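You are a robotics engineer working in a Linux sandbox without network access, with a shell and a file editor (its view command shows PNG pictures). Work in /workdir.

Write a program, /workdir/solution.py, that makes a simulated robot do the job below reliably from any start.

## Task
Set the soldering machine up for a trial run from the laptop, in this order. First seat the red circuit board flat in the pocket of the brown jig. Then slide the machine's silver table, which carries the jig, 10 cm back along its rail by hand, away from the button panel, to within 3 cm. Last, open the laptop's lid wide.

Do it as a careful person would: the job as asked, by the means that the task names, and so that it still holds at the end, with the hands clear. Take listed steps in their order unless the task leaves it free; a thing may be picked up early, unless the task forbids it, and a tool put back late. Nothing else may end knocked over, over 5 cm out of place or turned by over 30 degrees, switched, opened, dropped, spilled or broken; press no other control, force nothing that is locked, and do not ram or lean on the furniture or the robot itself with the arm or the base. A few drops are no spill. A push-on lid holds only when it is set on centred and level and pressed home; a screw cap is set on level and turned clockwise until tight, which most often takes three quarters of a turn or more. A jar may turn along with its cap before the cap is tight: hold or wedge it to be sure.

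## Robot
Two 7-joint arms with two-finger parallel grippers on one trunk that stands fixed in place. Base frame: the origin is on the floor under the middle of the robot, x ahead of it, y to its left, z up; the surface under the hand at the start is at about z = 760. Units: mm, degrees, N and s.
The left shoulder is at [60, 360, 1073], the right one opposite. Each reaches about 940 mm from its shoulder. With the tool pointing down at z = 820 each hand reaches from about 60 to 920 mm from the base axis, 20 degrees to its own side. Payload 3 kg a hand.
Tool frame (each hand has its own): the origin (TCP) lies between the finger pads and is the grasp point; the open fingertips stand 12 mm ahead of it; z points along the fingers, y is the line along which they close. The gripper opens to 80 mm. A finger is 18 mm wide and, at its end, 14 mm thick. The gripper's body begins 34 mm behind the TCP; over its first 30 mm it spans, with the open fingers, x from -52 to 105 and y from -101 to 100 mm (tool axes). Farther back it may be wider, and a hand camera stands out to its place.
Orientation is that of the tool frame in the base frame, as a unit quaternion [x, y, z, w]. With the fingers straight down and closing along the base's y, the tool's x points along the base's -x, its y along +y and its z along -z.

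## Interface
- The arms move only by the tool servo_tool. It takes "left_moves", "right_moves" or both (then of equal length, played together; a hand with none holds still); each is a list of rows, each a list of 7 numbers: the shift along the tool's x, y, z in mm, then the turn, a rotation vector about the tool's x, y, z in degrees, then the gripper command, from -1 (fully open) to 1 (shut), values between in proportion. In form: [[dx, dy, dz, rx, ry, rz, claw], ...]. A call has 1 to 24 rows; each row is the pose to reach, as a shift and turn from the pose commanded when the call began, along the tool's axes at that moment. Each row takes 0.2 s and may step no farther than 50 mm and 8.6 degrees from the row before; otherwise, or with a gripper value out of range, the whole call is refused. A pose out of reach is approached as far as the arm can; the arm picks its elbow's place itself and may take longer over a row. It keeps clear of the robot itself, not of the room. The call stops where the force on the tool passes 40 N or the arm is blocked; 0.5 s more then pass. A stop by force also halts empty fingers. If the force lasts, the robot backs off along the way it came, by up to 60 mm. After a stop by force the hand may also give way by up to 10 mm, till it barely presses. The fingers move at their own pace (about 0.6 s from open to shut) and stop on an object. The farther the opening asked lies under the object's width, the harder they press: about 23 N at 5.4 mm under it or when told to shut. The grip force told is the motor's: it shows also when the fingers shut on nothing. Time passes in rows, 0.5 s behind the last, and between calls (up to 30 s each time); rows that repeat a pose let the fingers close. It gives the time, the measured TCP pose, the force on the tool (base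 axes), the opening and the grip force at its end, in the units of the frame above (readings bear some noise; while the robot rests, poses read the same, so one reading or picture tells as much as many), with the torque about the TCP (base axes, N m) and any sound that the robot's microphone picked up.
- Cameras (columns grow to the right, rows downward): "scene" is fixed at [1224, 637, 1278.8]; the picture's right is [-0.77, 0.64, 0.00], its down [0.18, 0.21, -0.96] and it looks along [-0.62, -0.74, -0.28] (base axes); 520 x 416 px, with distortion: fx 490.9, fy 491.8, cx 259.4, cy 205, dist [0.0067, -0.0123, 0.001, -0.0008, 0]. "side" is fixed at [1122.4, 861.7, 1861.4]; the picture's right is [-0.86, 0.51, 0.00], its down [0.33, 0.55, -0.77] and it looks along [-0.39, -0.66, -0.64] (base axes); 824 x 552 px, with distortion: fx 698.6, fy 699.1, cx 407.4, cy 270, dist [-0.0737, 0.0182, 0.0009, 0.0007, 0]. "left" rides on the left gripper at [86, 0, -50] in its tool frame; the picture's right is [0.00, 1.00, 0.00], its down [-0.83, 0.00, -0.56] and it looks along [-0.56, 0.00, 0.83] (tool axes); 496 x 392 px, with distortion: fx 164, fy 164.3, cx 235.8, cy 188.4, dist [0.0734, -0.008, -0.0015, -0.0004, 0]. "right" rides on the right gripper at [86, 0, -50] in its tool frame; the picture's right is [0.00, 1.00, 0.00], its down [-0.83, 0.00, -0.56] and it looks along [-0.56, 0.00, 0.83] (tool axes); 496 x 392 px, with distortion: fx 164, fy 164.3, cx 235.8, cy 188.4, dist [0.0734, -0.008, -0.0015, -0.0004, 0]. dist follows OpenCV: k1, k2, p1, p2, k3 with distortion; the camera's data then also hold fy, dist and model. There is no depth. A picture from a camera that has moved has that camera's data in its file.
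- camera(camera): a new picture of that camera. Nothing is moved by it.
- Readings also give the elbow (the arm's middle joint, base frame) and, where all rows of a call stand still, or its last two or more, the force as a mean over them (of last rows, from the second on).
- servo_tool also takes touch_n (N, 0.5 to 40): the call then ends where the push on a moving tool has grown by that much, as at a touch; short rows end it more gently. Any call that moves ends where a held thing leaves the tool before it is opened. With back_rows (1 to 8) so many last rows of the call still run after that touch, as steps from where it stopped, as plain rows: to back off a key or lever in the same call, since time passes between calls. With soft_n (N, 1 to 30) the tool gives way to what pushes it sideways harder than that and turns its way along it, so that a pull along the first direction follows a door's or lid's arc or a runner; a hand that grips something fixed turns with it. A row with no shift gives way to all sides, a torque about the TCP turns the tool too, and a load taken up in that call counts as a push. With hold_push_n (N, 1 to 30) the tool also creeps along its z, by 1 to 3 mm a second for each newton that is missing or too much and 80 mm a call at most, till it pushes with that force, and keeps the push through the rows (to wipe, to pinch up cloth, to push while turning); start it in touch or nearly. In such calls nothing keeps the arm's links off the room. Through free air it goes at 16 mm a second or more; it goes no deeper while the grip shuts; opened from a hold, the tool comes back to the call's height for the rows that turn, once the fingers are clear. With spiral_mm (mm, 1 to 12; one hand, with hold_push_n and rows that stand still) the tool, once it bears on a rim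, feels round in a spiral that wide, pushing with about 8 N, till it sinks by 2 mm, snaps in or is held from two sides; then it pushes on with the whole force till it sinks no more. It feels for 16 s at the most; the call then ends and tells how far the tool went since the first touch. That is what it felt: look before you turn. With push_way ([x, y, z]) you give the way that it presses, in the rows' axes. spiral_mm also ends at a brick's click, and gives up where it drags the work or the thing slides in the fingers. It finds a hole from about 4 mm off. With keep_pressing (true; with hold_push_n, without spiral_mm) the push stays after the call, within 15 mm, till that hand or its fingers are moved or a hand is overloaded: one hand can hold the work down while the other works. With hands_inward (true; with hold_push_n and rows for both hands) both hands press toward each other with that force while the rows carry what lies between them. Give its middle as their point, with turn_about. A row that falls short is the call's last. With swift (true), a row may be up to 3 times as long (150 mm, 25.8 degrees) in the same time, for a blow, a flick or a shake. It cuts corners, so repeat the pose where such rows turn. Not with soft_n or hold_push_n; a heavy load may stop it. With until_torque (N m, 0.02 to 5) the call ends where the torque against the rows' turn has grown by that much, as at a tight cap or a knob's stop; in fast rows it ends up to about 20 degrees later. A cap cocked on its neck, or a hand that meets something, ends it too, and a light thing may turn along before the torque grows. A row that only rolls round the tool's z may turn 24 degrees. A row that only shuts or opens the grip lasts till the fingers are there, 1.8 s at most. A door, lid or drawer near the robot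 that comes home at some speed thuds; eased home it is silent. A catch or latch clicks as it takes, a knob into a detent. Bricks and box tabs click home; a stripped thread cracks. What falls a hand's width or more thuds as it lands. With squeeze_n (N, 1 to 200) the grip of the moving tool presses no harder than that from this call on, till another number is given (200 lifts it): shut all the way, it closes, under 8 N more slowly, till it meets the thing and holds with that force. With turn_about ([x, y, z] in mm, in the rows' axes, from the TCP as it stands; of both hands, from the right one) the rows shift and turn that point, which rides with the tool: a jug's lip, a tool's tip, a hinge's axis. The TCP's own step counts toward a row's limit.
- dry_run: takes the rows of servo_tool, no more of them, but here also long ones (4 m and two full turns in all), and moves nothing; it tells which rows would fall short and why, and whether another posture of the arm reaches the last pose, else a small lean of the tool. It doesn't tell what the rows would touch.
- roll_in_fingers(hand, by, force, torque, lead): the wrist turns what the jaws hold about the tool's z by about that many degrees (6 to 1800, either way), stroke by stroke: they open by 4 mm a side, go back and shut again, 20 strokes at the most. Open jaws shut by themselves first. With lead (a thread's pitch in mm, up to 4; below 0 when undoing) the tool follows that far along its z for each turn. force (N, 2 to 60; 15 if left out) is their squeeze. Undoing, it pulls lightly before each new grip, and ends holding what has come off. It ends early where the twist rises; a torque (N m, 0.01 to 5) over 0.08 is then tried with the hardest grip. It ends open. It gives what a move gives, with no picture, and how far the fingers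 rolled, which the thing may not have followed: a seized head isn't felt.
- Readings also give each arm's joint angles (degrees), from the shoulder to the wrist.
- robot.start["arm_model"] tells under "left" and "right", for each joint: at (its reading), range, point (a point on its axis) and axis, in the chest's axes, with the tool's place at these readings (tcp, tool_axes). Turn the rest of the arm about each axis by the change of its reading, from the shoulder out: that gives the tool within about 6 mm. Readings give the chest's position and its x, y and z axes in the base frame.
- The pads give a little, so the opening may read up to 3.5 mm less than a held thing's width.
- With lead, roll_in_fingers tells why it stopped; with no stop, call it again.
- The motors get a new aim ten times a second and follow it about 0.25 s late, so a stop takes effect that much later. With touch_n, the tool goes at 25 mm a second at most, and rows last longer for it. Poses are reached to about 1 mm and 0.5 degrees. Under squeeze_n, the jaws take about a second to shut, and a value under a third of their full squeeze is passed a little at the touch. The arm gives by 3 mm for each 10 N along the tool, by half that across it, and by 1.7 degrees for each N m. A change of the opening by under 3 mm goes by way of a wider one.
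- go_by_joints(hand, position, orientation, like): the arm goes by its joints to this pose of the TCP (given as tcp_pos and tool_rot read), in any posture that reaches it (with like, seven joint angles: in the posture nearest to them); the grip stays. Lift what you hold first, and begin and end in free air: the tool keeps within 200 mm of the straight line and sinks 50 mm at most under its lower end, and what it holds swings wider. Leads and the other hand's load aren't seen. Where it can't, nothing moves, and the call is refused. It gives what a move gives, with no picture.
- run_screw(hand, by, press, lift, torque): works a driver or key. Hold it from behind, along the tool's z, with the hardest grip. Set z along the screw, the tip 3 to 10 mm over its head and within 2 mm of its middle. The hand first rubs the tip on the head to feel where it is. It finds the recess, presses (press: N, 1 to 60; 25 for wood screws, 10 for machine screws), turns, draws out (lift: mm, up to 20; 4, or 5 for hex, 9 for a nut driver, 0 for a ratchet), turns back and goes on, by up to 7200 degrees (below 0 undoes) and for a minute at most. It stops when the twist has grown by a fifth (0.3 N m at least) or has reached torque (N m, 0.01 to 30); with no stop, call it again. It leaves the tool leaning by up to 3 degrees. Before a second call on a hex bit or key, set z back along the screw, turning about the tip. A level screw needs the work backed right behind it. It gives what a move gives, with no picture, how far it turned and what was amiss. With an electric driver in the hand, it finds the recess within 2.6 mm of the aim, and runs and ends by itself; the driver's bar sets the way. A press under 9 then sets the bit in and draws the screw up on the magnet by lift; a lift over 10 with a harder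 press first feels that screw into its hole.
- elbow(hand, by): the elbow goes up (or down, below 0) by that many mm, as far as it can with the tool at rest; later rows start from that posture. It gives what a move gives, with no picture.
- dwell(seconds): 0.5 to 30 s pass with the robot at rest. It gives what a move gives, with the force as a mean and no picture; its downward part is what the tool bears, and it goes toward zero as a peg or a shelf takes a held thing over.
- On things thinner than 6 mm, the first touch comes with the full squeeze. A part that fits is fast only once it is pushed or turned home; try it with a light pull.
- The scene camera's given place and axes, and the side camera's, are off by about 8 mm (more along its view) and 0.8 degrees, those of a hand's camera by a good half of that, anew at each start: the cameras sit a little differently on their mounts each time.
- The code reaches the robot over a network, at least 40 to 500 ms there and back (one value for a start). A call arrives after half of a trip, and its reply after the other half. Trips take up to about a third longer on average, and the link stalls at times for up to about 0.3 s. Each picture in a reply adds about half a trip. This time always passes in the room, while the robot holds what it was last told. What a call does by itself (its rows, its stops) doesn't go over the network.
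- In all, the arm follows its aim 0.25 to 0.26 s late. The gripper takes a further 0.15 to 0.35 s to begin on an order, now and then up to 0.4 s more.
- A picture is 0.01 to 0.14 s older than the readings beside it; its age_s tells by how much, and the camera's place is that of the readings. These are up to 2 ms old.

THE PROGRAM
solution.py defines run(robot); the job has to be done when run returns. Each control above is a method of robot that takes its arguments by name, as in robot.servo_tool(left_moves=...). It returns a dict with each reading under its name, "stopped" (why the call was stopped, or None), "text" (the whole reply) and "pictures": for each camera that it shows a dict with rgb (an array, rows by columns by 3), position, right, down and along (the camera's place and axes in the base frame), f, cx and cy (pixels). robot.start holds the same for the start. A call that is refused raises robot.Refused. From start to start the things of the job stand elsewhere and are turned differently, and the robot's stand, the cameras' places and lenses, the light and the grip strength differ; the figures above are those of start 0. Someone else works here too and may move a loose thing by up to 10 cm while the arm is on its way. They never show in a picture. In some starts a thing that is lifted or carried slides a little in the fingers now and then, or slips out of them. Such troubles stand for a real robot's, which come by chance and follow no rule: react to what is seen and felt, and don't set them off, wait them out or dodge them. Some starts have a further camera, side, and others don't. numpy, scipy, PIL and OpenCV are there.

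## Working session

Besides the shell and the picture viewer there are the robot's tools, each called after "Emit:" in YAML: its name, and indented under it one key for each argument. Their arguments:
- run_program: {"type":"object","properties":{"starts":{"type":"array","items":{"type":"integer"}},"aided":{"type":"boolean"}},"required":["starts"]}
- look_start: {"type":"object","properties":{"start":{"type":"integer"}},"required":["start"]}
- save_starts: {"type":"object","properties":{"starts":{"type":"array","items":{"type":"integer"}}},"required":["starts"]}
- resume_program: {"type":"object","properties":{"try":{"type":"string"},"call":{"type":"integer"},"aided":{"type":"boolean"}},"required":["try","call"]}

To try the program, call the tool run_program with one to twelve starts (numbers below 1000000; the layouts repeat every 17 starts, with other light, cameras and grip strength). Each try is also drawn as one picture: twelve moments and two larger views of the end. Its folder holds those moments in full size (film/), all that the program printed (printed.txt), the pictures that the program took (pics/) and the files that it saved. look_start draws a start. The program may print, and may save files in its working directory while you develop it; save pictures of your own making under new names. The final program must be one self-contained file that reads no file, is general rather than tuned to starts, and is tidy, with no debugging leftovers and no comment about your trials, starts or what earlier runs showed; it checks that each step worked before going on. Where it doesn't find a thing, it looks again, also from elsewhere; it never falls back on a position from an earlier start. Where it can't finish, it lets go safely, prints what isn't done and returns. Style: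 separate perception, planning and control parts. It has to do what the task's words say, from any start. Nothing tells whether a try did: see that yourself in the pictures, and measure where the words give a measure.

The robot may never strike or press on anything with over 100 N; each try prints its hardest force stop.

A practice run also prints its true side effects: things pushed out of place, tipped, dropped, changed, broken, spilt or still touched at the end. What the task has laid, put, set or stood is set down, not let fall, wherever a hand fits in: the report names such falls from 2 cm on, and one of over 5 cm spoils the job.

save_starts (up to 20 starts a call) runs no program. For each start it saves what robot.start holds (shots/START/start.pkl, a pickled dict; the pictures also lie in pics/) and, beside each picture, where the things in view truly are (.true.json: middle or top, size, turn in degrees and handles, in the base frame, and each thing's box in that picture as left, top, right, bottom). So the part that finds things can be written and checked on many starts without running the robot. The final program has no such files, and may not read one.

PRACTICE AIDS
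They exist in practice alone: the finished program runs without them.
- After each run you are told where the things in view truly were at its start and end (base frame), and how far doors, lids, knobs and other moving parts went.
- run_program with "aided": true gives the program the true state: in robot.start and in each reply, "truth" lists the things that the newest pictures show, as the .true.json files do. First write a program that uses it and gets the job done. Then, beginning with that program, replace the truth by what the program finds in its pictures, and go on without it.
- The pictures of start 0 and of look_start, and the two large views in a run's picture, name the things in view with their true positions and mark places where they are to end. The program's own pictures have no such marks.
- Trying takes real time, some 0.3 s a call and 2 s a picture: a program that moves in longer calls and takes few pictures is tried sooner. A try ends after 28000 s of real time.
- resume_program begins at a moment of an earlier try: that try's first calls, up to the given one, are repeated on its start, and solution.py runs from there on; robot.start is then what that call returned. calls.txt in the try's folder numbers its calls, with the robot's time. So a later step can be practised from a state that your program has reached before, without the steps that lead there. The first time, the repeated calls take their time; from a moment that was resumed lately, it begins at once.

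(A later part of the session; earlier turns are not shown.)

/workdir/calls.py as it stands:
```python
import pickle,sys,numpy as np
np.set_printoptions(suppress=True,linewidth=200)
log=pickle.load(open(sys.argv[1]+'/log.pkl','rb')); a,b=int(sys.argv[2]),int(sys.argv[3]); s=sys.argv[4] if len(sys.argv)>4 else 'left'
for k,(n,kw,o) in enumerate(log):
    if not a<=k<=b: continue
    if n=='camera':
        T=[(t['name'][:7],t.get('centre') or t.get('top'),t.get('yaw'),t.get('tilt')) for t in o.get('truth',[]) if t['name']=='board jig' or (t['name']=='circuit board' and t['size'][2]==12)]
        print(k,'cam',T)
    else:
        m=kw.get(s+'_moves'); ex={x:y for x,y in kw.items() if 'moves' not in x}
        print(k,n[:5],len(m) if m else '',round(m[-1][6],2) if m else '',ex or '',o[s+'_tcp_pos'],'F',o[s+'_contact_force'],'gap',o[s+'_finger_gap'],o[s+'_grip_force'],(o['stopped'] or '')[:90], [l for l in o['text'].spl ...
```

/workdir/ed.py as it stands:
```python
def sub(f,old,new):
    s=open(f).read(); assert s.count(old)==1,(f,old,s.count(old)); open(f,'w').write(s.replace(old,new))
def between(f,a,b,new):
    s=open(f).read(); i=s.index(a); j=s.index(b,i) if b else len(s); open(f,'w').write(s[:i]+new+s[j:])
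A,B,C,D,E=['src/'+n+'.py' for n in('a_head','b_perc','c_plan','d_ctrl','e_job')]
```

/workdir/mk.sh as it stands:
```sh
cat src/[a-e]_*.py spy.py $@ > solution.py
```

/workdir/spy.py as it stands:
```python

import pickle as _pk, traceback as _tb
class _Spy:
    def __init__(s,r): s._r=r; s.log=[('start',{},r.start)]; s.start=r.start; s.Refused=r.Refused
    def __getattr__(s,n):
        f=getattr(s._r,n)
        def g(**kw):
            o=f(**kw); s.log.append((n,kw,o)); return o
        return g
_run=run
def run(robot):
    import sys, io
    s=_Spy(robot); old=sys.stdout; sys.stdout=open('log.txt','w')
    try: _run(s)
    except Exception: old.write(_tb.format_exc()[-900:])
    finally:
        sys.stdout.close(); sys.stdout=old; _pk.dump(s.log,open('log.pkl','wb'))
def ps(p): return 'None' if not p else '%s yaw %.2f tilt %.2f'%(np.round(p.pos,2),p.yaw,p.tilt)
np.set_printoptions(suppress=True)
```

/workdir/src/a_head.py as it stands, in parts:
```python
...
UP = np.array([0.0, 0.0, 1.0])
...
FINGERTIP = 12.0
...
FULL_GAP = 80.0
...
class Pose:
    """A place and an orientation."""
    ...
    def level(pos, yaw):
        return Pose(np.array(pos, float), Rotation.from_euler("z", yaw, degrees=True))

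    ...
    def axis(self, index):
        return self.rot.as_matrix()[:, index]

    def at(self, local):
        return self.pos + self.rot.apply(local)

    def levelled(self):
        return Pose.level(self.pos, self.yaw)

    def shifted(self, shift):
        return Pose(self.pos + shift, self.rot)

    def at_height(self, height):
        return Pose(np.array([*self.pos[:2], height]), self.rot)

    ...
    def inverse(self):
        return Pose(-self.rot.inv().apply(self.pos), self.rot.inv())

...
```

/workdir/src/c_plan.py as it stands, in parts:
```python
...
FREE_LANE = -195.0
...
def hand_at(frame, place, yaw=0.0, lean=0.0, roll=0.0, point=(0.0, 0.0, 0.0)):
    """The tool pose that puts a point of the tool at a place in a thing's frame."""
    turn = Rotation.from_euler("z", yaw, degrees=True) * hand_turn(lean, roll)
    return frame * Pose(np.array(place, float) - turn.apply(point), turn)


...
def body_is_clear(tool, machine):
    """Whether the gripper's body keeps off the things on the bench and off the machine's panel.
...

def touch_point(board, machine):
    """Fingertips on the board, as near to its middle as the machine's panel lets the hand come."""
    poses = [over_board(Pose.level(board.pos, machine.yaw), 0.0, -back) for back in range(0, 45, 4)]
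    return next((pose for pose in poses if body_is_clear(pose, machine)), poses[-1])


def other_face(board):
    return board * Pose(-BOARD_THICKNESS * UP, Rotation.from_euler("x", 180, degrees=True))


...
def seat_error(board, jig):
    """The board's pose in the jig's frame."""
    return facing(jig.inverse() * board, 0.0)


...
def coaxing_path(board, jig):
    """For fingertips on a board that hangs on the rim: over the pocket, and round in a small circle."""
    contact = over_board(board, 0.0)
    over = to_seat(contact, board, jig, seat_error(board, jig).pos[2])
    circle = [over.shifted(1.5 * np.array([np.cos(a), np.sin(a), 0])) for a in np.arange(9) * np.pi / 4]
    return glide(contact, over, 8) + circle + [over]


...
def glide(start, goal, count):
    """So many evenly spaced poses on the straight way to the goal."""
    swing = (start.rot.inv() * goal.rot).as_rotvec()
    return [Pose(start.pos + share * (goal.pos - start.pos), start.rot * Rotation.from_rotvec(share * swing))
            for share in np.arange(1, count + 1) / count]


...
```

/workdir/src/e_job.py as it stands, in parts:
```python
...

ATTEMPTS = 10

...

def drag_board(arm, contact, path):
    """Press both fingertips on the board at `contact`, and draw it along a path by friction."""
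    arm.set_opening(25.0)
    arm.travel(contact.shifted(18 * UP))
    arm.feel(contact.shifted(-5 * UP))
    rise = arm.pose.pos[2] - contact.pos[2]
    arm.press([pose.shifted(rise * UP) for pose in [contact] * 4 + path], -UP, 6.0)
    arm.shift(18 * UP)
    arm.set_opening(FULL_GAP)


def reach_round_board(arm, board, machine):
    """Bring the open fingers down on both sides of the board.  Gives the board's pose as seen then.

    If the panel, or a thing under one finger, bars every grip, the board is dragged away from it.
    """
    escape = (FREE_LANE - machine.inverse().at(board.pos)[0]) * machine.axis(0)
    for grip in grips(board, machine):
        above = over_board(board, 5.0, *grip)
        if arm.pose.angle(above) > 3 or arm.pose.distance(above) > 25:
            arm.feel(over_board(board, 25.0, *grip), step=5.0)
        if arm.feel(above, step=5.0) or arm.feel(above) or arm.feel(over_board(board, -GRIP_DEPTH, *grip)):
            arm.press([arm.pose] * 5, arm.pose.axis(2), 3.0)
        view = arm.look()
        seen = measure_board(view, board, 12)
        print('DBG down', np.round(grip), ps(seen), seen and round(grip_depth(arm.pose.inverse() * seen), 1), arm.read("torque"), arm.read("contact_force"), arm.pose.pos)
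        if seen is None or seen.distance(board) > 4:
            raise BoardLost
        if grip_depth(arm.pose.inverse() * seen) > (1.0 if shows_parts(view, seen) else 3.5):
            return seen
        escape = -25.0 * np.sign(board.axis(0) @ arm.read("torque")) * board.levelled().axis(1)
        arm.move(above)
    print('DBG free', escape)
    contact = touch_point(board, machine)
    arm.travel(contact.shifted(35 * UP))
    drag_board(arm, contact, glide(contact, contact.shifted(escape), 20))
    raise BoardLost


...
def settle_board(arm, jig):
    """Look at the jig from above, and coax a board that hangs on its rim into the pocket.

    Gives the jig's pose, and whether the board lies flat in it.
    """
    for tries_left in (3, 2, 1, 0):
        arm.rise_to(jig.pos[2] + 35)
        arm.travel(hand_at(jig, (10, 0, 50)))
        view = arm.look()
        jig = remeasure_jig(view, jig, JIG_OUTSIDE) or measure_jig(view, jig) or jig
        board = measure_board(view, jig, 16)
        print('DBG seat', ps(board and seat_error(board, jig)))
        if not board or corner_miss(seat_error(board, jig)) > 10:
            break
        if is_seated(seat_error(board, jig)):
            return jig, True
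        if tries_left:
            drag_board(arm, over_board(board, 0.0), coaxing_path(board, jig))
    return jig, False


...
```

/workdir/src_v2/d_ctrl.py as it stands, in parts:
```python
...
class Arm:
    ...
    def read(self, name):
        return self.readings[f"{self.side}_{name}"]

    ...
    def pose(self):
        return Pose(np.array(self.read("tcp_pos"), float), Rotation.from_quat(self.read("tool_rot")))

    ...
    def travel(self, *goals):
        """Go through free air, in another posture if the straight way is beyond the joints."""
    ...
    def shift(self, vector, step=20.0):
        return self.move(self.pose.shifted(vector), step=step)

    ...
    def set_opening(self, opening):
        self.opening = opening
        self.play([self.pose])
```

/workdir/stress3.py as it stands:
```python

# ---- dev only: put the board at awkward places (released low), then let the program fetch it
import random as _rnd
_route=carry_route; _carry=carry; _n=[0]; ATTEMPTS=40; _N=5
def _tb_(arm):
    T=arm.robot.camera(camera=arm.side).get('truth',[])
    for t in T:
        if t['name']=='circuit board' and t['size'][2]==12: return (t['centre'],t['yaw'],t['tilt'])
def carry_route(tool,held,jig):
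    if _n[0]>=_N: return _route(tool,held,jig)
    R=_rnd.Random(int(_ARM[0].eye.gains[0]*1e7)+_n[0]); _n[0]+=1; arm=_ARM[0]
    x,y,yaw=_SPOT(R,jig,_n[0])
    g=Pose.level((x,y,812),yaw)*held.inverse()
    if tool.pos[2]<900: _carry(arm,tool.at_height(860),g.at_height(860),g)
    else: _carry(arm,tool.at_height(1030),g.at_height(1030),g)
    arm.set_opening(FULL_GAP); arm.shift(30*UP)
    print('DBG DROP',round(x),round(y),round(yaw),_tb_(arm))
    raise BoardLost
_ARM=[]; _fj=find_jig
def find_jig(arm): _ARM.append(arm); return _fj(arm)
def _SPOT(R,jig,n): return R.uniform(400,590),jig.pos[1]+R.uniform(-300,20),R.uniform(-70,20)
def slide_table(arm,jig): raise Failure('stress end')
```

Emit:
run_program:
  starts: [106,107,108]
  aided: true

```text
start 106: the program ran to its end; ended at 240 s after 192 calls; force stops 0; side effects: none; picture: runs/013_start106/film.png
truly, at the start (base frame, mm): circuit board middle [420.0, -52.0, 766.0], turned 176.0 degrees; jig pocket top [780.0, 320.0, 960.0], turned -90.0 degrees; sliding table middle [854.0, 300.0, 929.0], slid to -0.0 (shut 0.0, open 380.0); laptop lid middle [802.0, -215.0, 791.0], turned to -0.0 degrees (shut 0.0, open 135.0); rubber stamp middle [515.0, -250.0, 794.0], turned -85.0 degrees; board jig middle [780.0, 320.0, 956.0], turned -90.0 degrees; tester lid middle [360.0, -410.0, 843.0], turned to -0.0 degrees (shut 0.0, open 105.0); ink pad middle [535.0, -355.0, 766.0], turned -88.0 degrees; job card middle [530.0, -110.0, 761.0], turned -93.0 degrees; green cycle button middle [695.0, 262.0, 844.0], slid to -0.0 (shut 0.0, open 3.0)
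truly, at the end (base frame, mm): circuit board middle [781.0, 320.0, 966.0], turned -90.0 degrees; jig pocket top [782.0, 320.0, 960.0], turned -90.0 degrees; sliding table middle [854.0, 300.0, 929.0], slid to 0.0 (shut 0.0, open 380.0); laptop lid middle [802.0, -215.0, 791.0], turned to -0.0 degrees (shut 0.0, open 135.0); board jig middle [782.0, 320.0, 956.0], turned -90.0 degrees; blue in button middle [695.0, 287.0, 844.0], slid to -0.0 (shut 0.0, open 3.0); green cycle button middle [695.0, 262.0, 844.0], slid to -0.0 (shut 0.0, open 3.0); soldering iron middle [874.0, 529.0, 905.0], turned -90.0 degrees; yellow reset button middle [695.0, 261.0, 812.0], slid to -0.0 (shut 0.0, open 3.0); dross tray middle [1084.0, 478.0, 962.0], turned -90.0 degrees; table power switch middle [695.0, 77.0, 816.0], turned to 12.0 degrees (shut -12.0, open 12.0); red emergency stop middle [681.0, 48.0, 822.0], slid to 0.0 (shut 0.0, open 6.0); pen middle [550.0, 420.0, 765.0], turned -8.0 degrees; circuit board middle [535.0, 228.0, 769.0], turned -91.0 degrees; soldering station middle [817.0, 712.0, 929.0], turned -90.0 degrees; circuit board middle [540.0, 504.0, 769.0], turned -90.0 degrees
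truly, parts that move: sliding table slides from 0 (shut) to 380 (open) mm: -0 at the start, -0 to -0 on the way, 0 at the end; laptop lid turns from 0 (shut) to 135 (open) degrees: -0 at the start, -0 to -0 on the way, -0 at the end; tester lid turns from 0 (shut) to 105 (open) degrees: -0 at the start, -0 to -0 on the way, -0 at the end; green cycle button slides from 0 (shut) to 3 (open) mm: -0 at the start, -0 to -0 on the way, -0 at the end; test button slides from 0 (shut) to 3 (open) mm: -0 at the start, -0 to -0 on the way, -0 at the end; blue in button slides from 0 (shut) to 3 (open) mm: -0 at the start, -0 to -0 on the way, -0 at the end; yellow reset button slides from 0 (shut) to 3 (open) mm: -0 at the start, -0 to -0 on the way, -0 at the end; white out button slides from 0 (shut) to 3 (open) mm: -0 at the start, -0 to -0 on the way, -0 at the end

start 107: the program ran to its end; ended at 234 s after 148 calls; force stops 0; side effects: none; picture: runs/013_start107/film.png
truly, at the start (base frame, mm): circuit board middle [291.0, -223.0, 766.0], turned -162.0 degrees; jig pocket top [780.0, 170.0, 960.0], turned -90.0 degrees; sliding table middle [853.0, 150.0, 929.0], slid to -0.0 (shut 0.0, open 380.0); laptop lid middle [802.0, -365.0, 791.0], turned to -0.0 degrees (shut 0.0, open 135.0); board jig middle [780.0, 170.0, 956.0], turned -90.0 degrees; rubber stamp middle [515.0, -400.0, 794.0], turned -85.0 degrees; blue in button middle [695.0, 137.0, 844.0], slid to -0.0 (shut 0.0, open 3.0); green cycle button middle [695.0, 112.0, 844.0], slid to -0.0 (shut 0.0, open 3.0); tester lid middle [360.0, -560.0, 843.0], turned to -0.0 degrees (shut 0.0, open 105.0); job card middle [530.0, -260.0, 761.0], turned -93.0 degrees
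truly, at the end (base frame, mm): circuit board middle [780.0, 170.0, 966.0], turned -90.0 degrees; jig pocket top [780.0, 170.0, 960.0], turned -90.0 degrees; sliding table middle [853.0, 150.0, 929.0], slid to 0.0 (shut 0.0, open 380.0); laptop lid middle [802.0, -365.0, 791.0], turned to -0.0 degrees (shut 0.0, open 135.0); board jig middle [780.0, 170.0, 956.0], turned -90.0 degrees; blue in button middle [695.0, 137.0, 844.0], slid to -0.0 (shut 0.0, open 3.0); green cycle button middle [695.0, 112.0, 844.0], slid to -0.0 (shut 0.0, open 3.0); white out button middle [695.0, 137.0, 812.0], slid to -0.0 (shut 0.0, open 3.0); soldering iron middle [874.0, 379.0, 905.0], turned -90.0 degrees; yellow reset button middle [695.0, 111.0, 812.0], slid to -0.0 (shut 0.0, open 3.0); splash guard middle [1093.0, 314.0, 1013.0], turned to -0.0 degrees (shut 0.0, open 105.0); right brass roller brush middle [1084.0, 323.0, 993.0], turned to 0.0 degrees (shut 0.0, open 360.0); left brass roller brush middle [1084.0, 347.0, 993.0], turned to 0.0 degrees (shut 0.0, open 360.0); dross tray middle [1084.0, 328.0, 962.0], turned -90.0 degrees; table power switch middle [695.0, -73.0, 816.0], turned to 12.0 degrees (shut -12.0, open 12.0); red emergency stop middle [681.0, -102.0, 822.0], slid to 0.0 (shut 0.0, open 6.0)
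truly, parts that move: sliding table slides from 0 (shut) to 380 (open) mm: -0 at the start, -0 to -0 on the way, 0 at the end; laptop lid turns from 0 (shut) to 135 (open) degrees: -0 at the start, -0 to -0 on the way, -0 at the end; blue in button slides from 0 (shut) to 3 (open) mm: -0 at the start, -0 to -0 on the way, -0 at the end; green cycle button slides from 0 (shut) to 3 (open) mm: -0 at the start, -0 to -0 on the way, -0 at the end; tester lid turns from 0 (shut) to 105 (open) degrees: -0 at the start, -0 to -0 on the way, -0 at the end; soldering station switch turns from -12 (shut) to 12 (open) degrees: -12 at the start, -12 to -12 on the way, -12 at the end; white out button slides from 0 (shut) to 3 (open) mm: -0 at the start, -0 to -0 on the way, -0 at the end; yellow reset button slides from 0 (shut) to 3 (open) mm: -0 at the start, -0 to -0 on the way, -0 at the end

start 108: the program ran to its end; ended at 1146 s after 667 calls; force stops 0; side effects: none; picture: runs/013_start108/film.png
truly, at the start (base frame, mm): circuit board middle [446.0, -65.0, 766.0], turned -102.0 degrees; jig pocket top [780.0, 220.0, 960.0], turned -90.0 degrees; sliding table middle [854.0, 200.0, 929.0], slid to -0.0 (shut 0.0, open 380.0); laptop lid middle [802.0, -315.0, 791.0], turned to -0.0 degrees (shut 0.0, open 135.0); board jig middle [780.0, 220.0, 956.0], turned -90.0 degrees
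truly, at the end (base frame, mm): circuit board middle [585.0, -51.0, 766.0], turned -153.0 degrees; jig pocket top [780.0, 220.0, 960.0], turned -90.0 degrees; sliding table middle [854.0, 200.0, 929.0], slid to -0.0 (shut 0.0, open 380.0); laptop lid middle [802.0, -315.0, 791.0], turned to -0.0 degrees (shut 0.0, open 135.0); red emergency stop middle [681.0, -52.0, 822.0], slid to 0.0 (shut 0.0, open 6.0); table power switch middle [695.0, -23.0, 816.0], turned to 12.0 degrees (shut -12.0, open 12.0); usb lead middle [730.0, -126.0, 768.0]; job card middle [530.0, -210.0, 761.0], turned -93.0 degrees; blue board tray middle [536.0, 151.0, 766.0], turned -90.0 degrees; yellow reset button middle [695.0, 161.0, 812.0], slid to -0.0 (shut 0.0, open 3.0); usb plug middle [850.0, -148.0, 772.0], turned 160.0 degrees; circuit board middle [535.0, 243.0, 769.0], turned -91.0 degrees; rubber stamp middle [515.0, -350.0, 794.0], turned -85.0 degrees; board jig middle [780.0, 220.0, 956.0], turned -90.0 degrees; laptop middle [804.0, -315.0, 772.0], turned -110.0 degrees; pen middle [550.0, 320.0, 765.0], turned -8.0 degrees
truly, parts that move: sliding table slides from 0 (shut) to 380 (open) mm: -0 at the start, -0 to -0 on the way, -0 at the end; laptop lid turns from 0 (shut) to 135 (open) degrees: -0 at the start, -0 to -0 on the way, -0 at the end; tester lid turns from 0 (shut) to 105 (open) degrees: -0 at the start, -0 to -0 on the way, -0 at the end; test button slides from 0 (shut) to 3 (open) mm: -0 at the start, -0 to -0 on the way, -0 at the end; soldering station switch turns from -12 (shut) to 12 (open) degrees: -12 at the start, -12 to -12 on the way, -12 at the end; blue in button slides from 0 (shut) to 3 (open) mm: -0 at the start, -0 to -0 on the way,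 -0 at the end; green cycle button slides from 0 (shut) to 3 (open) mm: -0 at the start, -0 to -0 on the way, -0 at the end; white out button slides from 0 (shut) to 3 (open) mm: -0 at the start, -0 to -0 on the way, -0 at the end
```

```bash
cd /workdir; for s in 106 107 108; do echo == $s; grep -E "DROP|down|free|seat|lost|Not" runs/013_start$s/log.txt | cut -c1-160 | head -32; done
```

```text
== 106
DBG down [0. 0. 0.] [420.99 -51.44 771.13] yaw -94.18 tilt 0.17 6.4 [0.02, 0.0, 0.02] [-0.6, -0.6, 0.1] [419.8 -50.7 776.7]
DBG lost 0.0 [420.9 -51.6 807. ]
DBG down [0. 0. 0.] [408.59   4.49 771.17] yaw -98.30 tilt 0.16 8.3 [-0.01, -0.01, 0.01] [-0.3, -0.1, 1.1] [408.1   5.4 774.9]
DBG DROP 528 331 -65 ([524.0, 329.0, 767.0], -154.0, 2)
DBG lost 80.1 [527.3 331.3 846.5]
DBG down [0. 0. 0.] [524.49 329.54 772.54] yaw -63.94 tilt 2.77 5.9 [0.02, 0.0, 0.02] [-1.0, 0.2, 0.0] [524.2 330.1 778.6]
DBG DROP 485 261 -59 ([483.0, 257.0, 774.0], -158.0, 15)
DBG lost 80.0 [482.3 262.6 848.8]
DBG down [0. 0. 0.] [482.65 256.92 778.91] yaw -68.13 tilt 14.66 5.8 [-0.07, 0.15, 0.12] [-0.5, -2.2, 2.5] [481.5 256.3 785. ]
DBG DROP 576 101 -35 ([571.0, 86.0, 775.0], -114.0, 9)
DBG lost 79.6 [577.2  99.5 848. ]
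DBG down [0. 0. 0.] [570.56  85.87 779.47] yaw -24.16 tilt 9.40 6.5 [0.0, 0.01, -0.01] [0.2, -0.3, -1.1] [570.   86.2 785.1]
DBG DROP 560 142 -45 ([563.0, 152.0, 775.0], -129.0, 10)
DBG lost 80.1 [558.7 142.6 845.6]
DBG down [0. 0. 0.] [562.5  151.43 779.71] yaw -38.81 tilt 9.85 7.2 [0.02, -0.01, -0.02] [-1.0, 0.3, 0.2] [562.6 149.6 784.4]
DBG DROP 543 55 17 ([541.0, 51.0, 771.0], -73.0, 4)
DBG lost 79.7 [539.8  52.3 847.7]
DBG down [0. 0. 0.] [541.39  50.65 775.9 ] yaw 17.43 tilt 3.13 3.1 [-0.17, -0.02, -0.07] [-0.8, 2.0, 2.5] [540.1  51.2 785.1]
DBG down [20.  0.  0.] [541.45  50.64 776.1 ] yaw 17.52 tilt 3.22 6.3 [-0.02, 0.0, 0.0] [-0.8, -0.5, 0.3] [559.9  57.6 782.5]
DBG seat [-1.53 -0.39 -0.15] yaw -0.15 tilt 0.14
Not done: slide the table back, open the laptop (stress end).
== 107
DBG down [0. 0. 0.] [ 291.65 -222.53  771.13] yaw -72.05 tilt 0.23 6.5 [-0.02, 0.0, -0.02] [-0.1, -0.6, 0.0] [ 292.3 -221.4  776.6]
DBG lost 0.2 [427.7  66.7 819.6]
DBG down [0. 0. 0.] [392.66 -11.21 771.3 ] yaw -56.79 tilt 0.14 6.6 [0.01, 0.0, 0.02] [0.2, -0.2, 0.0] [392.1 -10.1 776.7]
DBG lost 0.0 [466.9  13.5 858. ]
DBG down [0. 0. 0.] [458.81  33.69 778.23] yaw -2.36 tilt 14.91 5.6 [0.01, 0.03, -0.02] [0.7, 0.2, -0.6] [457.4  33.8 784.5]
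DBG DROP 489 -56 -4 ([499.0, -57.0, 775.0], -92.0, 11)
DBG lost 80.0 [488.8 -57.6 847.4]
DBG down [0. 0. 0.] [500.31 -57.09 780.1 ] yaw -1.85 tilt 10.78 7.5 [-0.03, 0.01, 0.04] [0.2, -0.7, -0.3] [500.9 -57.  784.6]
DBG DROP 551 155 -27 ([553.0, 152.0, 773.0], -114.0, 13)
DBG lost 80.0 [550.3 155.6 847.7]
DBG down [0. 0. 0.] [553.79 153.08 777.99] yaw -23.71 tilt 13.35 5.7 [0.12, -0.03, 0.02] [0.0, 1.6, 3.2] [553.1 154.3 784.3]
DBG lost 21.1 [465.2 149.3 819.5]
DBG down [0. 0. 0.] [464.45 206.03 771.32] yaw -50.62 tilt 0.18 7.1 [0.02, 0.01, 0.02] [0.4, -0.7, 0.2] [464.  206.3 776.2]
DBG seat [-0.81 -0.11  0.23] yaw -0.14 tilt 0.26
Not done: slide the table back, open the laptop (stress end).
== 108
DBG down [0. 0. 0.] [445.43 -64.98 771.65] yaw -12.19 tilt 0.20 7.5 [0.0, 0.0, 0.02] [-0.6, 0.8, 0.4] [444.5 -64.6 776.2]
DBG DROP 551 15 -32 ([546.0, 12.0, 769.0], -116.0, 0)
DBG lost 80.0 [550.9  16.7 850. ]
DBG down [0. 0. 0.] [545.43  12.84 774.72] yaw -25.58 tilt 0.14 6.2 [-0.04, 0.04, -0.02] [-0.8, -0.4, 0.1] [544.9  13.1 780.5]
DBG DROP 573 -45 -58 ([575.0, -42.0, 767.0], -149.0, 2)
DBG lost 80.1 [573.4 -43.7 846.8]
DBG free [10.53059028 -0.00653557 -0.        ]
DBG lost 80.0 [584.  -42.8 798.1]
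DBG free [ 1.26803095 -0.00078697 -0.        ]
DBG lost 79.8 [586.  -42.4 798.2]
DBG free [ 0.05465339 -0.00003392 -0.        ]
DBG lost 80.2 [585.4 -43.5 798.7]
DBG free [-0.73155986  0.00045403  0.        ]
DBG lost 79.4 [582.3 -43.3 795.5]
DBG free [-0.52887749  0.00032824  0.        ]
DBG lost 80.1 [585.  -45.  798.4]
DBG free [-1.62520247  0.00100864  0.        ]
DBG lost 79.8 [584.8 -45.6 798.3]
DBG free [-1.2984641   0.00080586  0.        ]
DBG lost 79.7 [583.8 -46.2 796.1]
DBG free [-1.78273594  0.00110641  0.        ]
DBG lost 79.2 [585.3 -47.4 797.4]
DBG free [ 0.80370207 -0.0004988  -0.        ]
DBG lost 80.3 [585.4 -47.7 799.2]
DBG free [ 0.63026911 -0.00039116 -0.        ]
DBG lost 79.7 [585.5 -48.8 798.7]
DBG free [ 0.18726571 -0.00011622 -0.        ]
DBG lost 80.1 [585.7 -47.7 798. ]
DBG free [ 0.0824321  -0.00005116 -0.        ]
DBG lost 80.0 [585.3 -46.6 798.9]
DBG free [-0.46402045  0.00028798  0.        ]
DBG lost 79.6 [584.5 -47.7 797.2]
```

```bash
cd /workdir; python3 - <<'E'
from ed import *
between(C,'def touch_point','def other_face','''def dragging_stroke(board, machine, shift, turn):
    """First and last pose of fingertips that drag the board, turning it as far as the panel leaves room."""
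    for back, share in ((0, 0.5), (20, 0.5), (20, 0.3), (20, 0.15), (20, 0), (30, 0), (40, 0)):
        spot = Pose.level(board.pos - back * machine.axis(0), machine.yaw)
        first, last = (hand_at(spot, (0, 0, 0), side * share * turn, point=(0, 0, FINGERTIP)) for side in (-1, 1))
        if body_is_clear(first, machine) and body_is_clear(last.shifted(shift), machine):
            break
    return first, last.shifted(shift)


''')
sub(E,'''    escape = (FREE_LANE - machine.inverse().at(board.pos)[0]) * machine.axis(0)
''','''    shift, turn = -15.0 * machine.axis(0), -seat_error(board, machine).yaw
''')
sub(E,'''        escape = -25.0 * np.sign(board.axis(0) @ arm.read("torque")) * board.levelled().axis(1)
''','''        shift, turn = -25.0 * np.sign(board.axis(0) @ arm.read("torque")) * board.levelled().axis(1), 0.0
''')
sub(E,'''    print('DBG free', escape)
    contact = touch_point(board, machine)
    arm.travel(contact.shifted(35 * UP))
    drag_board(arm, contact, glide(contact, contact.shifted(escape), 20))
''','''    first, last = dragging_stroke(board, machine, shift, turn)
    print('DBG free', ps(board), ps(first), ps(last))
    arm.travel(arm.pose.at_height(first.pos[2] + 40), first.shifted(40 * UP))
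    drag_board(arm, first, glide(first, last, 20))
''')
sub(E,'''def drag_board(arm, contact, path):
    """Press both fingertips on the board at `contact`, and draw it along a path by friction."""
    arm.set_opening(25.0)''','''def drag_board(arm, contact, path):
    """Press both fingertips on the board at `contact`, and draw it along a path by friction."""
    arm.set_opening(32.0)''')
E
cat > stress4.py <<'E'
_N=3
def carry_route(tool,held,jig):
    if _n[0]>=_N: return _route(tool,held,jig)
    R=_rnd.Random(int(_ARM[0].eye.gains[0]*1e7)+_n[0]); _n[0]+=1; arm=_ARM[0]
    x,y,yaw=R.uniform(615,645),jig.pos[1]+R.uniform(-40,20),R.choice([-1,-1,0.5])*R.uniform(45,90)
    g=Pose.level((x,y,950),yaw)*held.inverse()
    _carry(arm,tool.at_height(1020),g.at_height(1020),g)
    arm.set_opening(FULL_GAP); arm.shift(30*UP)
    print('DBG DROP',round(x),round(y),round(yaw),_tb_(arm))
    raise BoardLost
ATTEMPTS=16
E
sh mk.sh stress3.py stress4.py
```

```text
(no output)
```

Emit:
run_program:
  starts: [109,110,111]
  aided: true

```text
start 109: the program ran to its end; ended at 483 s after 297 calls; force stops 0; side effects: board was dropped, not set down; picture: runs/014_start109/film.png
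truly, at the start (base frame, mm): circuit board middle [273.0, 86.0, 766.0], turned -102.0 degrees; jig pocket top [780.0, 170.0, 960.0], turned -90.0 degrees; sliding table middle [853.0, 150.0, 929.0], slid to -0.0 (shut 0.0, open 380.0); laptop lid middle [802.0, -365.0, 791.0], turned to -0.0 degrees (shut 0.0, open 135.0); board jig middle [780.0, 170.0, 956.0], turned -90.0 degrees; blue in button middle [694.0, 137.0, 844.0], slid to -0.0 (shut 0.0, open 3.0); green cycle button middle [694.0, 112.0, 844.0], slid to -0.0 (shut 0.0, open 3.0); yellow reset button middle [694.0, 111.0, 812.0], slid to -0.0 (shut 0.0, open 3.0); circuit board middle [424.0, 142.0, 769.0], turned -91.0 degrees; pen middle [550.0, 270.0, 765.0], turned -8.0 degrees; table power switch middle [695.0, -73.0, 816.0], turned to 12.0 degrees (shut -12.0, open 12.0); red emergency stop middle [681.0, -102.0, 822.0], slid to 0.0 (shut 0.0, open 6.0); blue board tray middle [424.0, 50.0, 766.0], turned -90.0 degrees
truly, at the end (base frame, mm): circuit board middle [587.0, 169.0, 766.0], turned -121.0 degrees; jig pocket top [780.0, 170.0, 960.0], turned -90.0 degrees; sliding table middle [853.0, 150.0, 929.0], slid to -0.0 (shut 0.0, open 380.0); laptop lid middle [802.0, -365.0, 791.0], turned to -0.0 degrees (shut 0.0, open 135.0); blue in button middle [694.0, 137.0, 844.0], slid to -0.0 (shut 0.0, open 3.0); green cycle button middle [694.0, 112.0, 844.0], slid to -0.0 (shut 0.0, open 3.0); white out button middle [694.0, 137.0, 812.0], slid to -0.0 (shut 0.0, open 3.0); yellow reset button middle [694.0, 111.0, 812.0], slid to -0.0 (shut 0.0, open 3.0); pen middle [550.0, 270.0, 765.0], turned -8.0 degrees; circuit board middle [424.0, 142.0, 769.0], turned -91.0 degrees; blue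 board tray middle [424.0, 50.0, 766.0], turned -90.0 degrees; board jig middle [780.0, 170.0, 956.0], turned -90.0 degrees; table power switch middle [695.0, -73.0, 816.0], turned to 12.0 degrees (shut -12.0, open 12.0); red emergency stop middle [681.0, -102.0, 822.0], slid to 0.0 (shut 0.0, open 6.0); circuit board middle [429.0, 418.0, 769.0], turned -90.0 degrees; usb lead middle [730.0, -176.0, 768.0]
truly, parts that move: sliding table slides from 0 (shut) to 380 (open) mm: -0 at the start, -0 to -0 on the way, -0 at the end; laptop lid turns from 0 (shut) to 135 (open) degrees: -0 at the start, -0 to -0 on the way, -0 at the end; blue in button slides from 0 (shut) to 3 (open) mm: -0 at the start, -0 to -0 on the way, -0 at the end; green cycle button slides from 0 (shut) to 3 (open) mm: -0 at the start, -0 to -0 on the way, -0 at the end; yellow reset button slides from 0 (shut) to 3 (open) mm: -0 at the start, -0 to -0 on the way, -0 at the end; table power switch turns from -12 (shut) to 12 (open) degrees: 12 at the start, 12 to 12 on the way, 12 at the end; red emergency stop slides from 0 (shut) to 6 (open) mm: 0 at the start, 0 to 0 on the way, 0 at the end; tester lid turns from 0 (shut) to 105 (open) degrees: -0 at the start, -0 to -0 on the way, -0 at the end

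start 110: the program ran to its end; ended at 272 s after 188 calls; force stops 0; side effects: board was dropped, not set down; picture: runs/014_start110/film.png
truly, at the start (base frame, mm): circuit board middle [263.0, 71.0, 766.0], turned 147.0 degrees; jig pocket top [780.0, 220.0, 960.0], turned -90.0 degrees; sliding table middle [854.0, 200.0, 929.0], slid to -0.0 (shut 0.0, open 380.0); laptop lid middle [802.0, -315.0, 791.0], turned to -0.0 degrees (shut 0.0, open 135.0); board jig middle [780.0, 220.0, 956.0], turned -90.0 degrees; red emergency stop middle [681.0, -52.0, 822.0], slid to 0.0 (shut 0.0, open 6.0); rubber stamp middle [515.0, -350.0, 794.0], turned -85.0 degrees; green cycle button middle [695.0, 162.0, 844.0], slid to -0.0 (shut 0.0, open 3.0); blue in button middle [695.0, 187.0, 844.0], slid to -0.0 (shut 0.0, open 3.0)
truly, at the end (base frame, mm): circuit board middle [780.0, 219.0, 966.0], turned -90.0 degrees; jig pocket top [780.0, 220.0, 960.0], turned -90.0 degrees; sliding table middle [854.0, 200.0, 929.0], slid to 0.0 (shut 0.0, open 380.0); laptop lid middle [802.0, -315.0, 791.0], turned to -0.0 degrees (shut 0.0, open 135.0); board jig middle [780.0, 220.0, 956.0], turned -90.0 degrees; blue in button middle [695.0, 187.0, 844.0], slid to -0.0 (shut 0.0, open 3.0); green cycle button middle [695.0, 162.0, 844.0], slid to -0.0 (shut 0.0, open 3.0); white out button middle [695.0, 187.0, 812.0], slid to -0.0 (shut 0.0, open 3.0); soldering iron middle [874.0, 429.0, 905.0], turned -90.0 degrees; yellow reset button middle [695.0, 161.0, 812.0], slid to -0.0 (shut 0.0, open 3.0); splash guard middle [1093.0, 364.0, 1013.0], turned to -0.0 degrees (shut 0.0, open 105.0); dross tray middle [1084.0, 378.0, 962.0],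 turned -90.0 degrees; table power switch middle [695.0, -23.0, 816.0], turned to 12.0 degrees (shut -12.0, open 12.0); red emergency stop middle [681.0, -52.0, 822.0], slid to 0.0 (shut 0.0, open 6.0); pen middle [550.0, 320.0, 765.0], turned -8.0 degrees; soldering station middle [817.0, 612.0, 929.0], turned -90.0 degrees
truly, parts that move: sliding table slides from 0 (shut) to 380 (open) mm: -0 at the start, -0 to -0 on the way, 0 at the end; laptop lid turns from 0 (shut) to 135 (open) degrees: -0 at the start, -0 to -0 on the way, -0 at the end; red emergency stop slides from 0 (shut) to 6 (open) mm: 0 at the start, 0 to 0 on the way, 0 at the end; green cycle button slides from 0 (shut) to 3 (open) mm: -0 at the start, -0 to -0 on the way, -0 at the end; blue in button slides from 0 (shut) to 3 (open) mm: -0 at the start, -0 to -0 on the way, -0 at the end; tester lid turns from 0 (shut) to 105 (open) degrees: -0 at the start, -0 to -0 on the way, -0 at the end; white out button slides from 0 (shut) to 3 (open) mm: -0 at the start, -0 to -0 on the way, -0 at the end; yellow reset button slides from 0 (shut) to 3 (open) mm: -0 at the start, -0 to -0 on the way, -0 at the end

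start 111: the program ran to its end; ended at 335 s after 202 calls; force stops 0; side effects: board was dropped, not set down; picture: runs/014_start111/film.png
truly, at the start (base frame, mm): circuit board middle [299.0, 75.0, 766.0], turned -73.0 degrees; jig pocket top [780.0, 320.0, 960.0], turned -90.0 degrees; sliding table middle [854.0, 300.0, 929.0], slid to -0.0 (shut 0.0, open 380.0); laptop lid middle [802.0, -215.0, 791.0], turned to -0.0 degrees (shut 0.0, open 135.0); board jig middle [780.0, 320.0, 956.0], turned -90.0 degrees; green cycle button middle [695.0, 262.0, 844.0], slid to -0.0 (shut 0.0, open 3.0); blue in button middle [695.0, 287.0, 844.0], slid to -0.0 (shut 0.0, open 3.0)
truly, at the end (base frame, mm): circuit board middle [780.0, 319.0, 966.0], turned -90.0 degrees; jig pocket top [780.0, 319.0, 960.0], turned -89.0 degrees; sliding table middle [854.0, 300.0, 929.0], slid to -0.0 (shut 0.0, open 380.0); laptop lid middle [802.0, -215.0, 791.0], turned to -0.0 degrees (shut 0.0, open 135.0); board jig middle [780.0, 319.0, 956.0], turned -89.0 degrees; blue in button middle [695.0, 287.0, 844.0], slid to -0.0 (shut 0.0, open 3.0); green cycle button middle [695.0, 262.0, 844.0], slid to -0.0 (shut 0.0, open 3.0); soldering iron middle [874.0, 529.0, 905.0], turned -90.0 degrees; yellow reset button middle [695.0, 261.0, 812.0], slid to -0.0 (shut 0.0, open 3.0); dross tray middle [1084.0, 478.0, 962.0], turned -90.0 degrees; table power switch middle [695.0, 77.0, 816.0], turned to 12.0 degrees (shut -12.0, open 12.0); red emergency stop middle [681.0, 48.0, 822.0], slid to 0.0 (shut 0.0, open 6.0); pen middle [550.0, 419.0, 765.0], turned -5.0 degrees; soldering station middle [817.0, 712.0, 929.0], turned -90.0 degrees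; tester lid middle [360.0, -410.0, 843.0], turned to -0.0 degrees (shut 0.0, open 105.0); station cord middle [952.0, 669.0, 845.0]
truly, parts that move: sliding table slides from 0 (shut) to 380 (open) mm: -0 at the start, -0 to -0 on the way, -0 at the end; laptop lid turns from 0 (shut) to 135 (open) degrees: -0 at the start, -0 to -0 on the way, -0 at the end; green cycle button slides from 0 (shut) to 3 (open) mm: -0 at the start, -0 to -0 on the way, -0 at the end; blue in button slides from 0 (shut) to 3 (open) mm: -0 at the start, -0 to -0 on the way, -0 at the end; tester lid turns from 0 (shut) to 105 (open) degrees: -0 at the start, -0 to -0 on the way, -0 at the end; test button slides from 0 (shut) to 3 (open) mm: -0 at the start, -0 to -0 on the way, -0 at the end; red emergency stop slides from 0 (shut) to 6 (open) mm: 0 at the start, 0 to 0 on the way, 0 at the end; table power switch turns from -12 (shut) to 12 (open) degrees: 12 at the start, 12 to 12 on the way, 12 at the end
```

```bash
cd /workdir; for s in 109 110 111; do echo == $s; grep -E "DROP|down|free|seat|Not|hand" runs/014_start$s/log.txt | sed 's/tilt 0.00//g' | cut -c1-170 | head -32; done
```

```text
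== 109
DBG down [0. 0. 0.] [271.73  85.87 771.51] yaw -12.02 tilt 0.28 7.1 [0.0, 0.03, 0.01] [0.3, 0.0, -0.4] [271.7  85.2 776.4]
DBG DROP 637 175 -68 ([636.0, 174.0, 766.0], -159.0, 0)
DBG free [634.14 173.14 771.95] yaw -68.65 tilt 0.63 [614.14 173.14 783.95] yaw 180.00  [599.14 173.15 783.95] yaw 180.00 
DBG free [623.92 172.79 771.59] yaw -69.93 tilt 0.59 [603.92 172.79 783.59] yaw 169.51  [588.92 172.79 783.59] yaw -169.51 
DBG free [613.94 179.88 772.05] yaw -54.98 tilt 0.29 [593.94 179.88 784.05] yaw 163.50  [578.94 179.88 784.05] yaw -163.51 
DBG free [608.6  186.73 771.89] yaw -43.88 tilt 0.35 [588.6  186.73 783.89] yaw 158.06  [573.6  186.73 783.89] yaw -158.07 
DBG down [ 0.  0. 12.] [598.88 198.18 771.29] yaw -20.71 tilt 0.44 7.6 [0.0, 0.01, -0.01] [0.0, -0.6, 0.8] [598.1 198.9 776.5]
DBG DROP 627 163 -67 ([627.0, 165.0, 766.0], -157.0, 0)
DBG free [625.74 164.45 771.52] yaw -66.99 tilt 0.57 [605.74 164.45 783.52] yaw 169.95  [590.74 164.45 783.52] yaw -169.95 
DBG free [621.01 167.67 771.53] yaw -64.25 tilt 0.52 [601.01 167.67 783.53] yaw 170.36  [586.01 167.67 783.53] yaw -170.37 
DBG free [618.49 168.41 771.79] yaw -62.50 tilt 0.52 [598.49 168.42 783.79] yaw 161.25  [583.49 168.42 783.79] yaw -161.25 
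DBG free [618.44 169.01 771.95] yaw -62.39 tilt 0.52 [598.44 169.01 783.95] yaw 161.28  [583.44 169.01 783.95] yaw -161.29 
DBG free [616.42 170.16 771.72] yaw -63.20 tilt 0.50 [596.42 170.16 783.72] yaw 161.04  [581.42 170.16 783.72] yaw -161.04 
DBG free [616.11 170.37 771.62] yaw -63.20 tilt 0.51 [596.11 170.37 783.62] yaw 161.04  [581.11 170.37 783.62] yaw -161.04 
DBG free [616.08 171.11 771.94] yaw -63.12 tilt 0.40 [596.08 171.11 783.94] yaw 161.06  [581.08 171.11 783.94] yaw -161.07 
DBG down [-20.   0.  12.] [602.11 186.19 771.4 ] yaw -38.15 tilt 0.55 7.4 [-0.01, -0.04, 0.01] [0.5, 0.4, -0.1] [585.5 198.3 776.6]
DBG DROP 617 146 -88 ([616.0, 145.0, 766.0], -178.0, 0)
DBG free [614.36 144.88 771.74] yaw -87.45 tilt 0.69 [594.36 144.88 783.74] yaw 166.88  [579.36 144.88 783.74] yaw -166.89 
DBG free [598.95 151.98 771.65] yaw -63.50 tilt 0.58 [578.95 151.98 783.65] yaw 148.25  [563.95 151.98 783.65] yaw -148.25 
Not done: seat the board, slide the table back, open the laptop (the board would not go into the pocket).
== 110
DBG down [0. 0. 0.] [291.7   25.8  770.82] yaw -112.94 tilt 0.19 6.5 [0.0, -0.01, 0.01] [-0.6, -1.2, 0.9] [291.8  26.2 776.3]
DBG DROP 625 235 45 ([625.0, 233.0, 766.0], -45.0, 0)
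DBG free [624.76 233.28 770.98] yaw 45.24 tilt 0.54 [604.76 233.3  782.98] yaw -166.47  [589.76 233.32 782.98] yaw 166.36 
DBG down [-32.   0.   0.] [615.69 225.87 771.17] yaw 29.46 tilt 0.53 7.6 [0.04, 0.0, 0.01] [0.6, -0.5, -0.5] [586.4 211.  775.3]
DBG DROP 635 220 40 ([635.0, 221.0, 766.0], -50.0, 0)
DBG free [634.2  220.71 771.26] yaw 39.59 tilt 0.45 [614.2  220.73 783.26] yaw -174.11  [599.2  220.74 783.26] yaw 174.00 
DBG free [623.31 217.36 771.1 ] yaw 32.08 tilt 0.39 [603.31 217.38 783.1 ] yaw -163.99  [588.31 217.4  783.1 ] yaw 163.88 
DBG down [0. 0. 0.] [610.04 207.23 770.96] yaw 8.26 tilt 0.31 6.7 [0.01, 0.01, 0.02] [0.2, -0.2, 0.4] [609.8 206.6 776.3]
DBG DROP 638 222 30 ([638.0, 220.0, 766.0], -60.0, 0)
DBG free [637.23 219.69 771.61] yaw 29.87 tilt 0.40 [617.23 219.71 783.61] yaw -175.57  [602.23 219.72 783.61] yaw 175.46 
DBG free [628.9  217.76 771.08] yaw 26.57 tilt 0.37 [608.9  217.78 783.08] yaw -166.74  [593.9  217.79 783.08] yaw 166.63 
DBG down [0. 0. 0.] [615.73 209.34 770.77] yaw 5.33 tilt 0.42 7.3 [0.03, 0.02, -0.03] [-0.3, -0.5, -0.6] [615.5 209.1 775.5]
DBG seat [-0.64 -0.83  0.33] yaw 0.14 tilt 0.45
Not done: slide the table back, open the laptop (stress end).
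== 111
DBG down [0. 0. 0.] [298.88  74.63 771.36] yaw 16.78 tilt 0.34 7.2 [0.01, -0.02, 0.02] [0.2, -0.3, 0.2] [298.6  74.7 776.2]
DBG down [0. 0. 0.] [503.59 238.19 777.8 ] yaw -50.66 tilt 13.21 5.6 [0.11, -0.1, 0.02] [-1.5, 0.0, 2.1] [504.5 239.4 784.1]
DBG down [0. 0. 0.] [498.85 233.61 777.86] yaw -60.49 tilt 13.16 5.6 [0.02, -0.12, 0.05] [-1.3, -0.6, 3.2] [499.8 234.3 784.2]
DBG DROP 625 323 -75 ([625.0, 323.0, 766.0], -165.0, 0)
DBG free [623.9  323.1  771.32] yaw -74.86 tilt 0.31 [603.9  323.16 783.32] yaw 168.62  [588.9  323.21 783.32] yaw -168.97 
DBG free [620.25 325.5  771.34] yaw -73.67 tilt 0.28 [600.25 325.57 783.34] yaw 168.80  [585.25 325.61 783.34] yaw -169.15 
DBG free [616.73 327.85 771.42] yaw -72.03 tilt 0.27 [596.73 327.92 783.42] yaw 158.27  [581.73 327.96 783.42] yaw -158.62 
DBG free [609.05 337.55 771.56] yaw -51.90 tilt 0.18 [589.05 337.61 783.56] yaw 153.96  [574.05 337.66 783.56] yaw -154.31 
DBG down [-20.   0.   0.] [600.85 349.69 771.33] yaw -27.90 tilt 0.46 7.3 [0.03, 0.01, 0.01] [-0.1, 0.2, -0.4] [582.2 359.1 776. ]
DBG DROP 630 317 38 ([631.0, 313.0, 766.0], -55.0, 0)
DBG free [630.62 313.12 771.27] yaw 34.65 tilt 0.39 [610.62 313.18 783.27] yaw -169.73  [595.62 313.23 783.27] yaw 169.38 
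DBG down [-20.   0.   0.] [617.19 306.97 771.62] yaw 20.02 tilt 0.42 6.7 [-0.01, -0.01, 0.02] [-0.5, -0.1, 0.3] [598.  300.4 776.8]
DBG seat [ 0.09 -0.02 -0.12] yaw -0.43 tilt 0.43
Not done: slide the table back, open the laptop (stress end).
```

```bash
cd /workdir; python3 calls.py runs/014_start109 30 260 | grep -B1 "22 0.2 \|24 0.2 " | sed "s/'push_way.*\]}//" | cut -c1-150 | grep -v "^--" | head -30
```

```text
44 servo 9 0.2 {'touch_n': 2.5} [613.6, 172.9, 784.4] F [0.5, 0.0, 0.0] gap 31.8 0.0 stopped in row 8 (left hand): the force on the tool changed by as
45 servo 24 0.2 {'hold_push_n': 6.0,  [602.1, 171.6, 784.4] F [3.4, -0.4, 5.8] gap 31.6 0.5  
60 servo 9 0.2 {'touch_n': 2.5} [602.7, 172.6, 782.9] F [-0.5, -0.8, 1.1] gap 32.5 0.4 stopped in row 9 (left hand): the force on the tool changed by 
61 servo 24 0.2 {'hold_push_n': 6.0,  [591.3, 173.0, 782.9] F [3.5, -1.3, 6.0] gap 32.5 0.1  
77 servo 9 0.2 {'touch_n': 2.5} [595.5, 178.3, 784.8] F [0.1, 0.1, -0.8] gap 32.2 0.0 stopped in row 8 (left hand): the force on the tool changed by a
78 servo 24 0.2 {'hold_push_n': 6.0,  [580.4, 179.6, 782.8] F [3.8, -0.6, 6.5] gap 32.3 0.0  
94 servo 9 0.2 {'touch_n': 2.5} [587.1, 188.1, 782.8] F [0.4, 1.1, -0.8] gap 32.1 0.1 stopped in row 8 (left hand): the force on the tool changed by a
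95 servo 24 0.2 {'hold_push_n': 6.0,  [576.2, 186.2, 782.8] F [0.7, 0.8, 5.9] gap 32.1 0.2  
132 servo 9 0.2 {'touch_n': 2.5} [605.3, 164.2, 784.6] F [-0.2, -0.1, 0.5] gap 32.1 0.0 stopped in row 8 (left hand): the force on the tool changed by
133 servo 24 0.2 {'hold_push_n': 6.0,  [592.2, 162.9, 782.8] F [1.4, -0.8, 7.4] gap 32.3 0.7  
149 servo 10 0.2 {'touch_n': 2.5} [602.3, 169.4, 784.5] F [0.2, -0.5, 0.3] gap 32.3 0.0 stopped in row 8 (left hand): the force on the tool changed by
150 servo 24 0.2 {'hold_push_n': 6.0,  [586.5, 166.7, 782.7] F [2.3, 0.5, 5.1] gap 32.3 0.0  
166 servo 9 0.2 {'touch_n': 2.5} [598.1, 168.7, 784.6] F [0.3, -0.1, -0.1] gap 32.1 0.0 stopped in row 8 (left hand): the force on the tool changed by
167 servo 24 0.2 {'hold_push_n': 6.0,  [585.4, 166.8, 784.3] F [0.9, -1.3, 5.9] gap 32.3 1.0  
183 servo 9 0.2 {'touch_n': 2.5} [600.0, 168.9, 784.5] F [0.2, -0.8, 0.5] gap 32.0 0.2 stopped in row 9 (left hand): the force on the tool changed by 
184 servo 24 0.2 {'hold_push_n': 6.0,  [585.0, 167.6, 784.3] F [0.2, -1.9, 5.6] gap 32.4 1.0  
200 servo 8 0.2 {'touch_n': 2.5} [596.9, 170.3, 784.6] F [0.0, 0.7, -0.5] gap 32.3 0.0 stopped in row 7 (left hand): the force on the tool changed by 
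201 servo 24 0.2 {'hold_push_n': 6.0,  [582.5, 168.3, 784.5] F [0.8, -1.5, 6.9] gap 32.9 0.9  
217 servo 9 0.2 {'touch_n': 2.5} [595.5, 169.9, 784.6] F [0.0, 1.5, 0.7] gap 31.5 0.0 stopped in row 8 (left hand): the force on the tool changed by a
218 servo 24 0.2 {'hold_push_n': 6.0,  [582.7, 168.3, 784.2] F [1.4, -3.5, 7.2] gap 32.1 2.0  
234 servo 9 0.2 {'touch_n': 2.5} [596.8, 169.6, 784.6] F [0.7, 0.0, -0.2] gap 32.5 0.0 stopped in row 8 (left hand): the force on the tool changed by 
235 servo 24 0.2 {'hold_push_n': 6.0,  [583.1, 172.6, 782.9] F [2.9, 1.0, 4.4] gap 32.5 0.4  
```

```bash
cd /workdir; python3 - <<'E'
from ed import *
sub(E,'''def drag_board(arm, contact, path):
    """Press both fingertips on the board at `contact`, and draw it along a path by friction."""
    arm.set_opening(32.0)''','''def drag_board(arm, contact, path, opening):
    """Press both fingertips on the board at `contact`, and draw it along a path by friction."""
    arm.set_opening(opening)''')
sub(E,'drag_board(arm, first, glide(first, last, 20))','drag_board(arm, first, glide(first, last, 20), 48.0)')
sub(E,'coaxing_path(board, jig))','coaxing_path(board, jig), 25.0)')
sub(E,'-15.0 * machine.axis(0)','-20.0 * machine.axis(0)')
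sub(E,'ATTEMPTS = 10','ATTEMPTS = 14')
E
sh mk.sh stress3.py stress4.py
```

```text
(no output)
```

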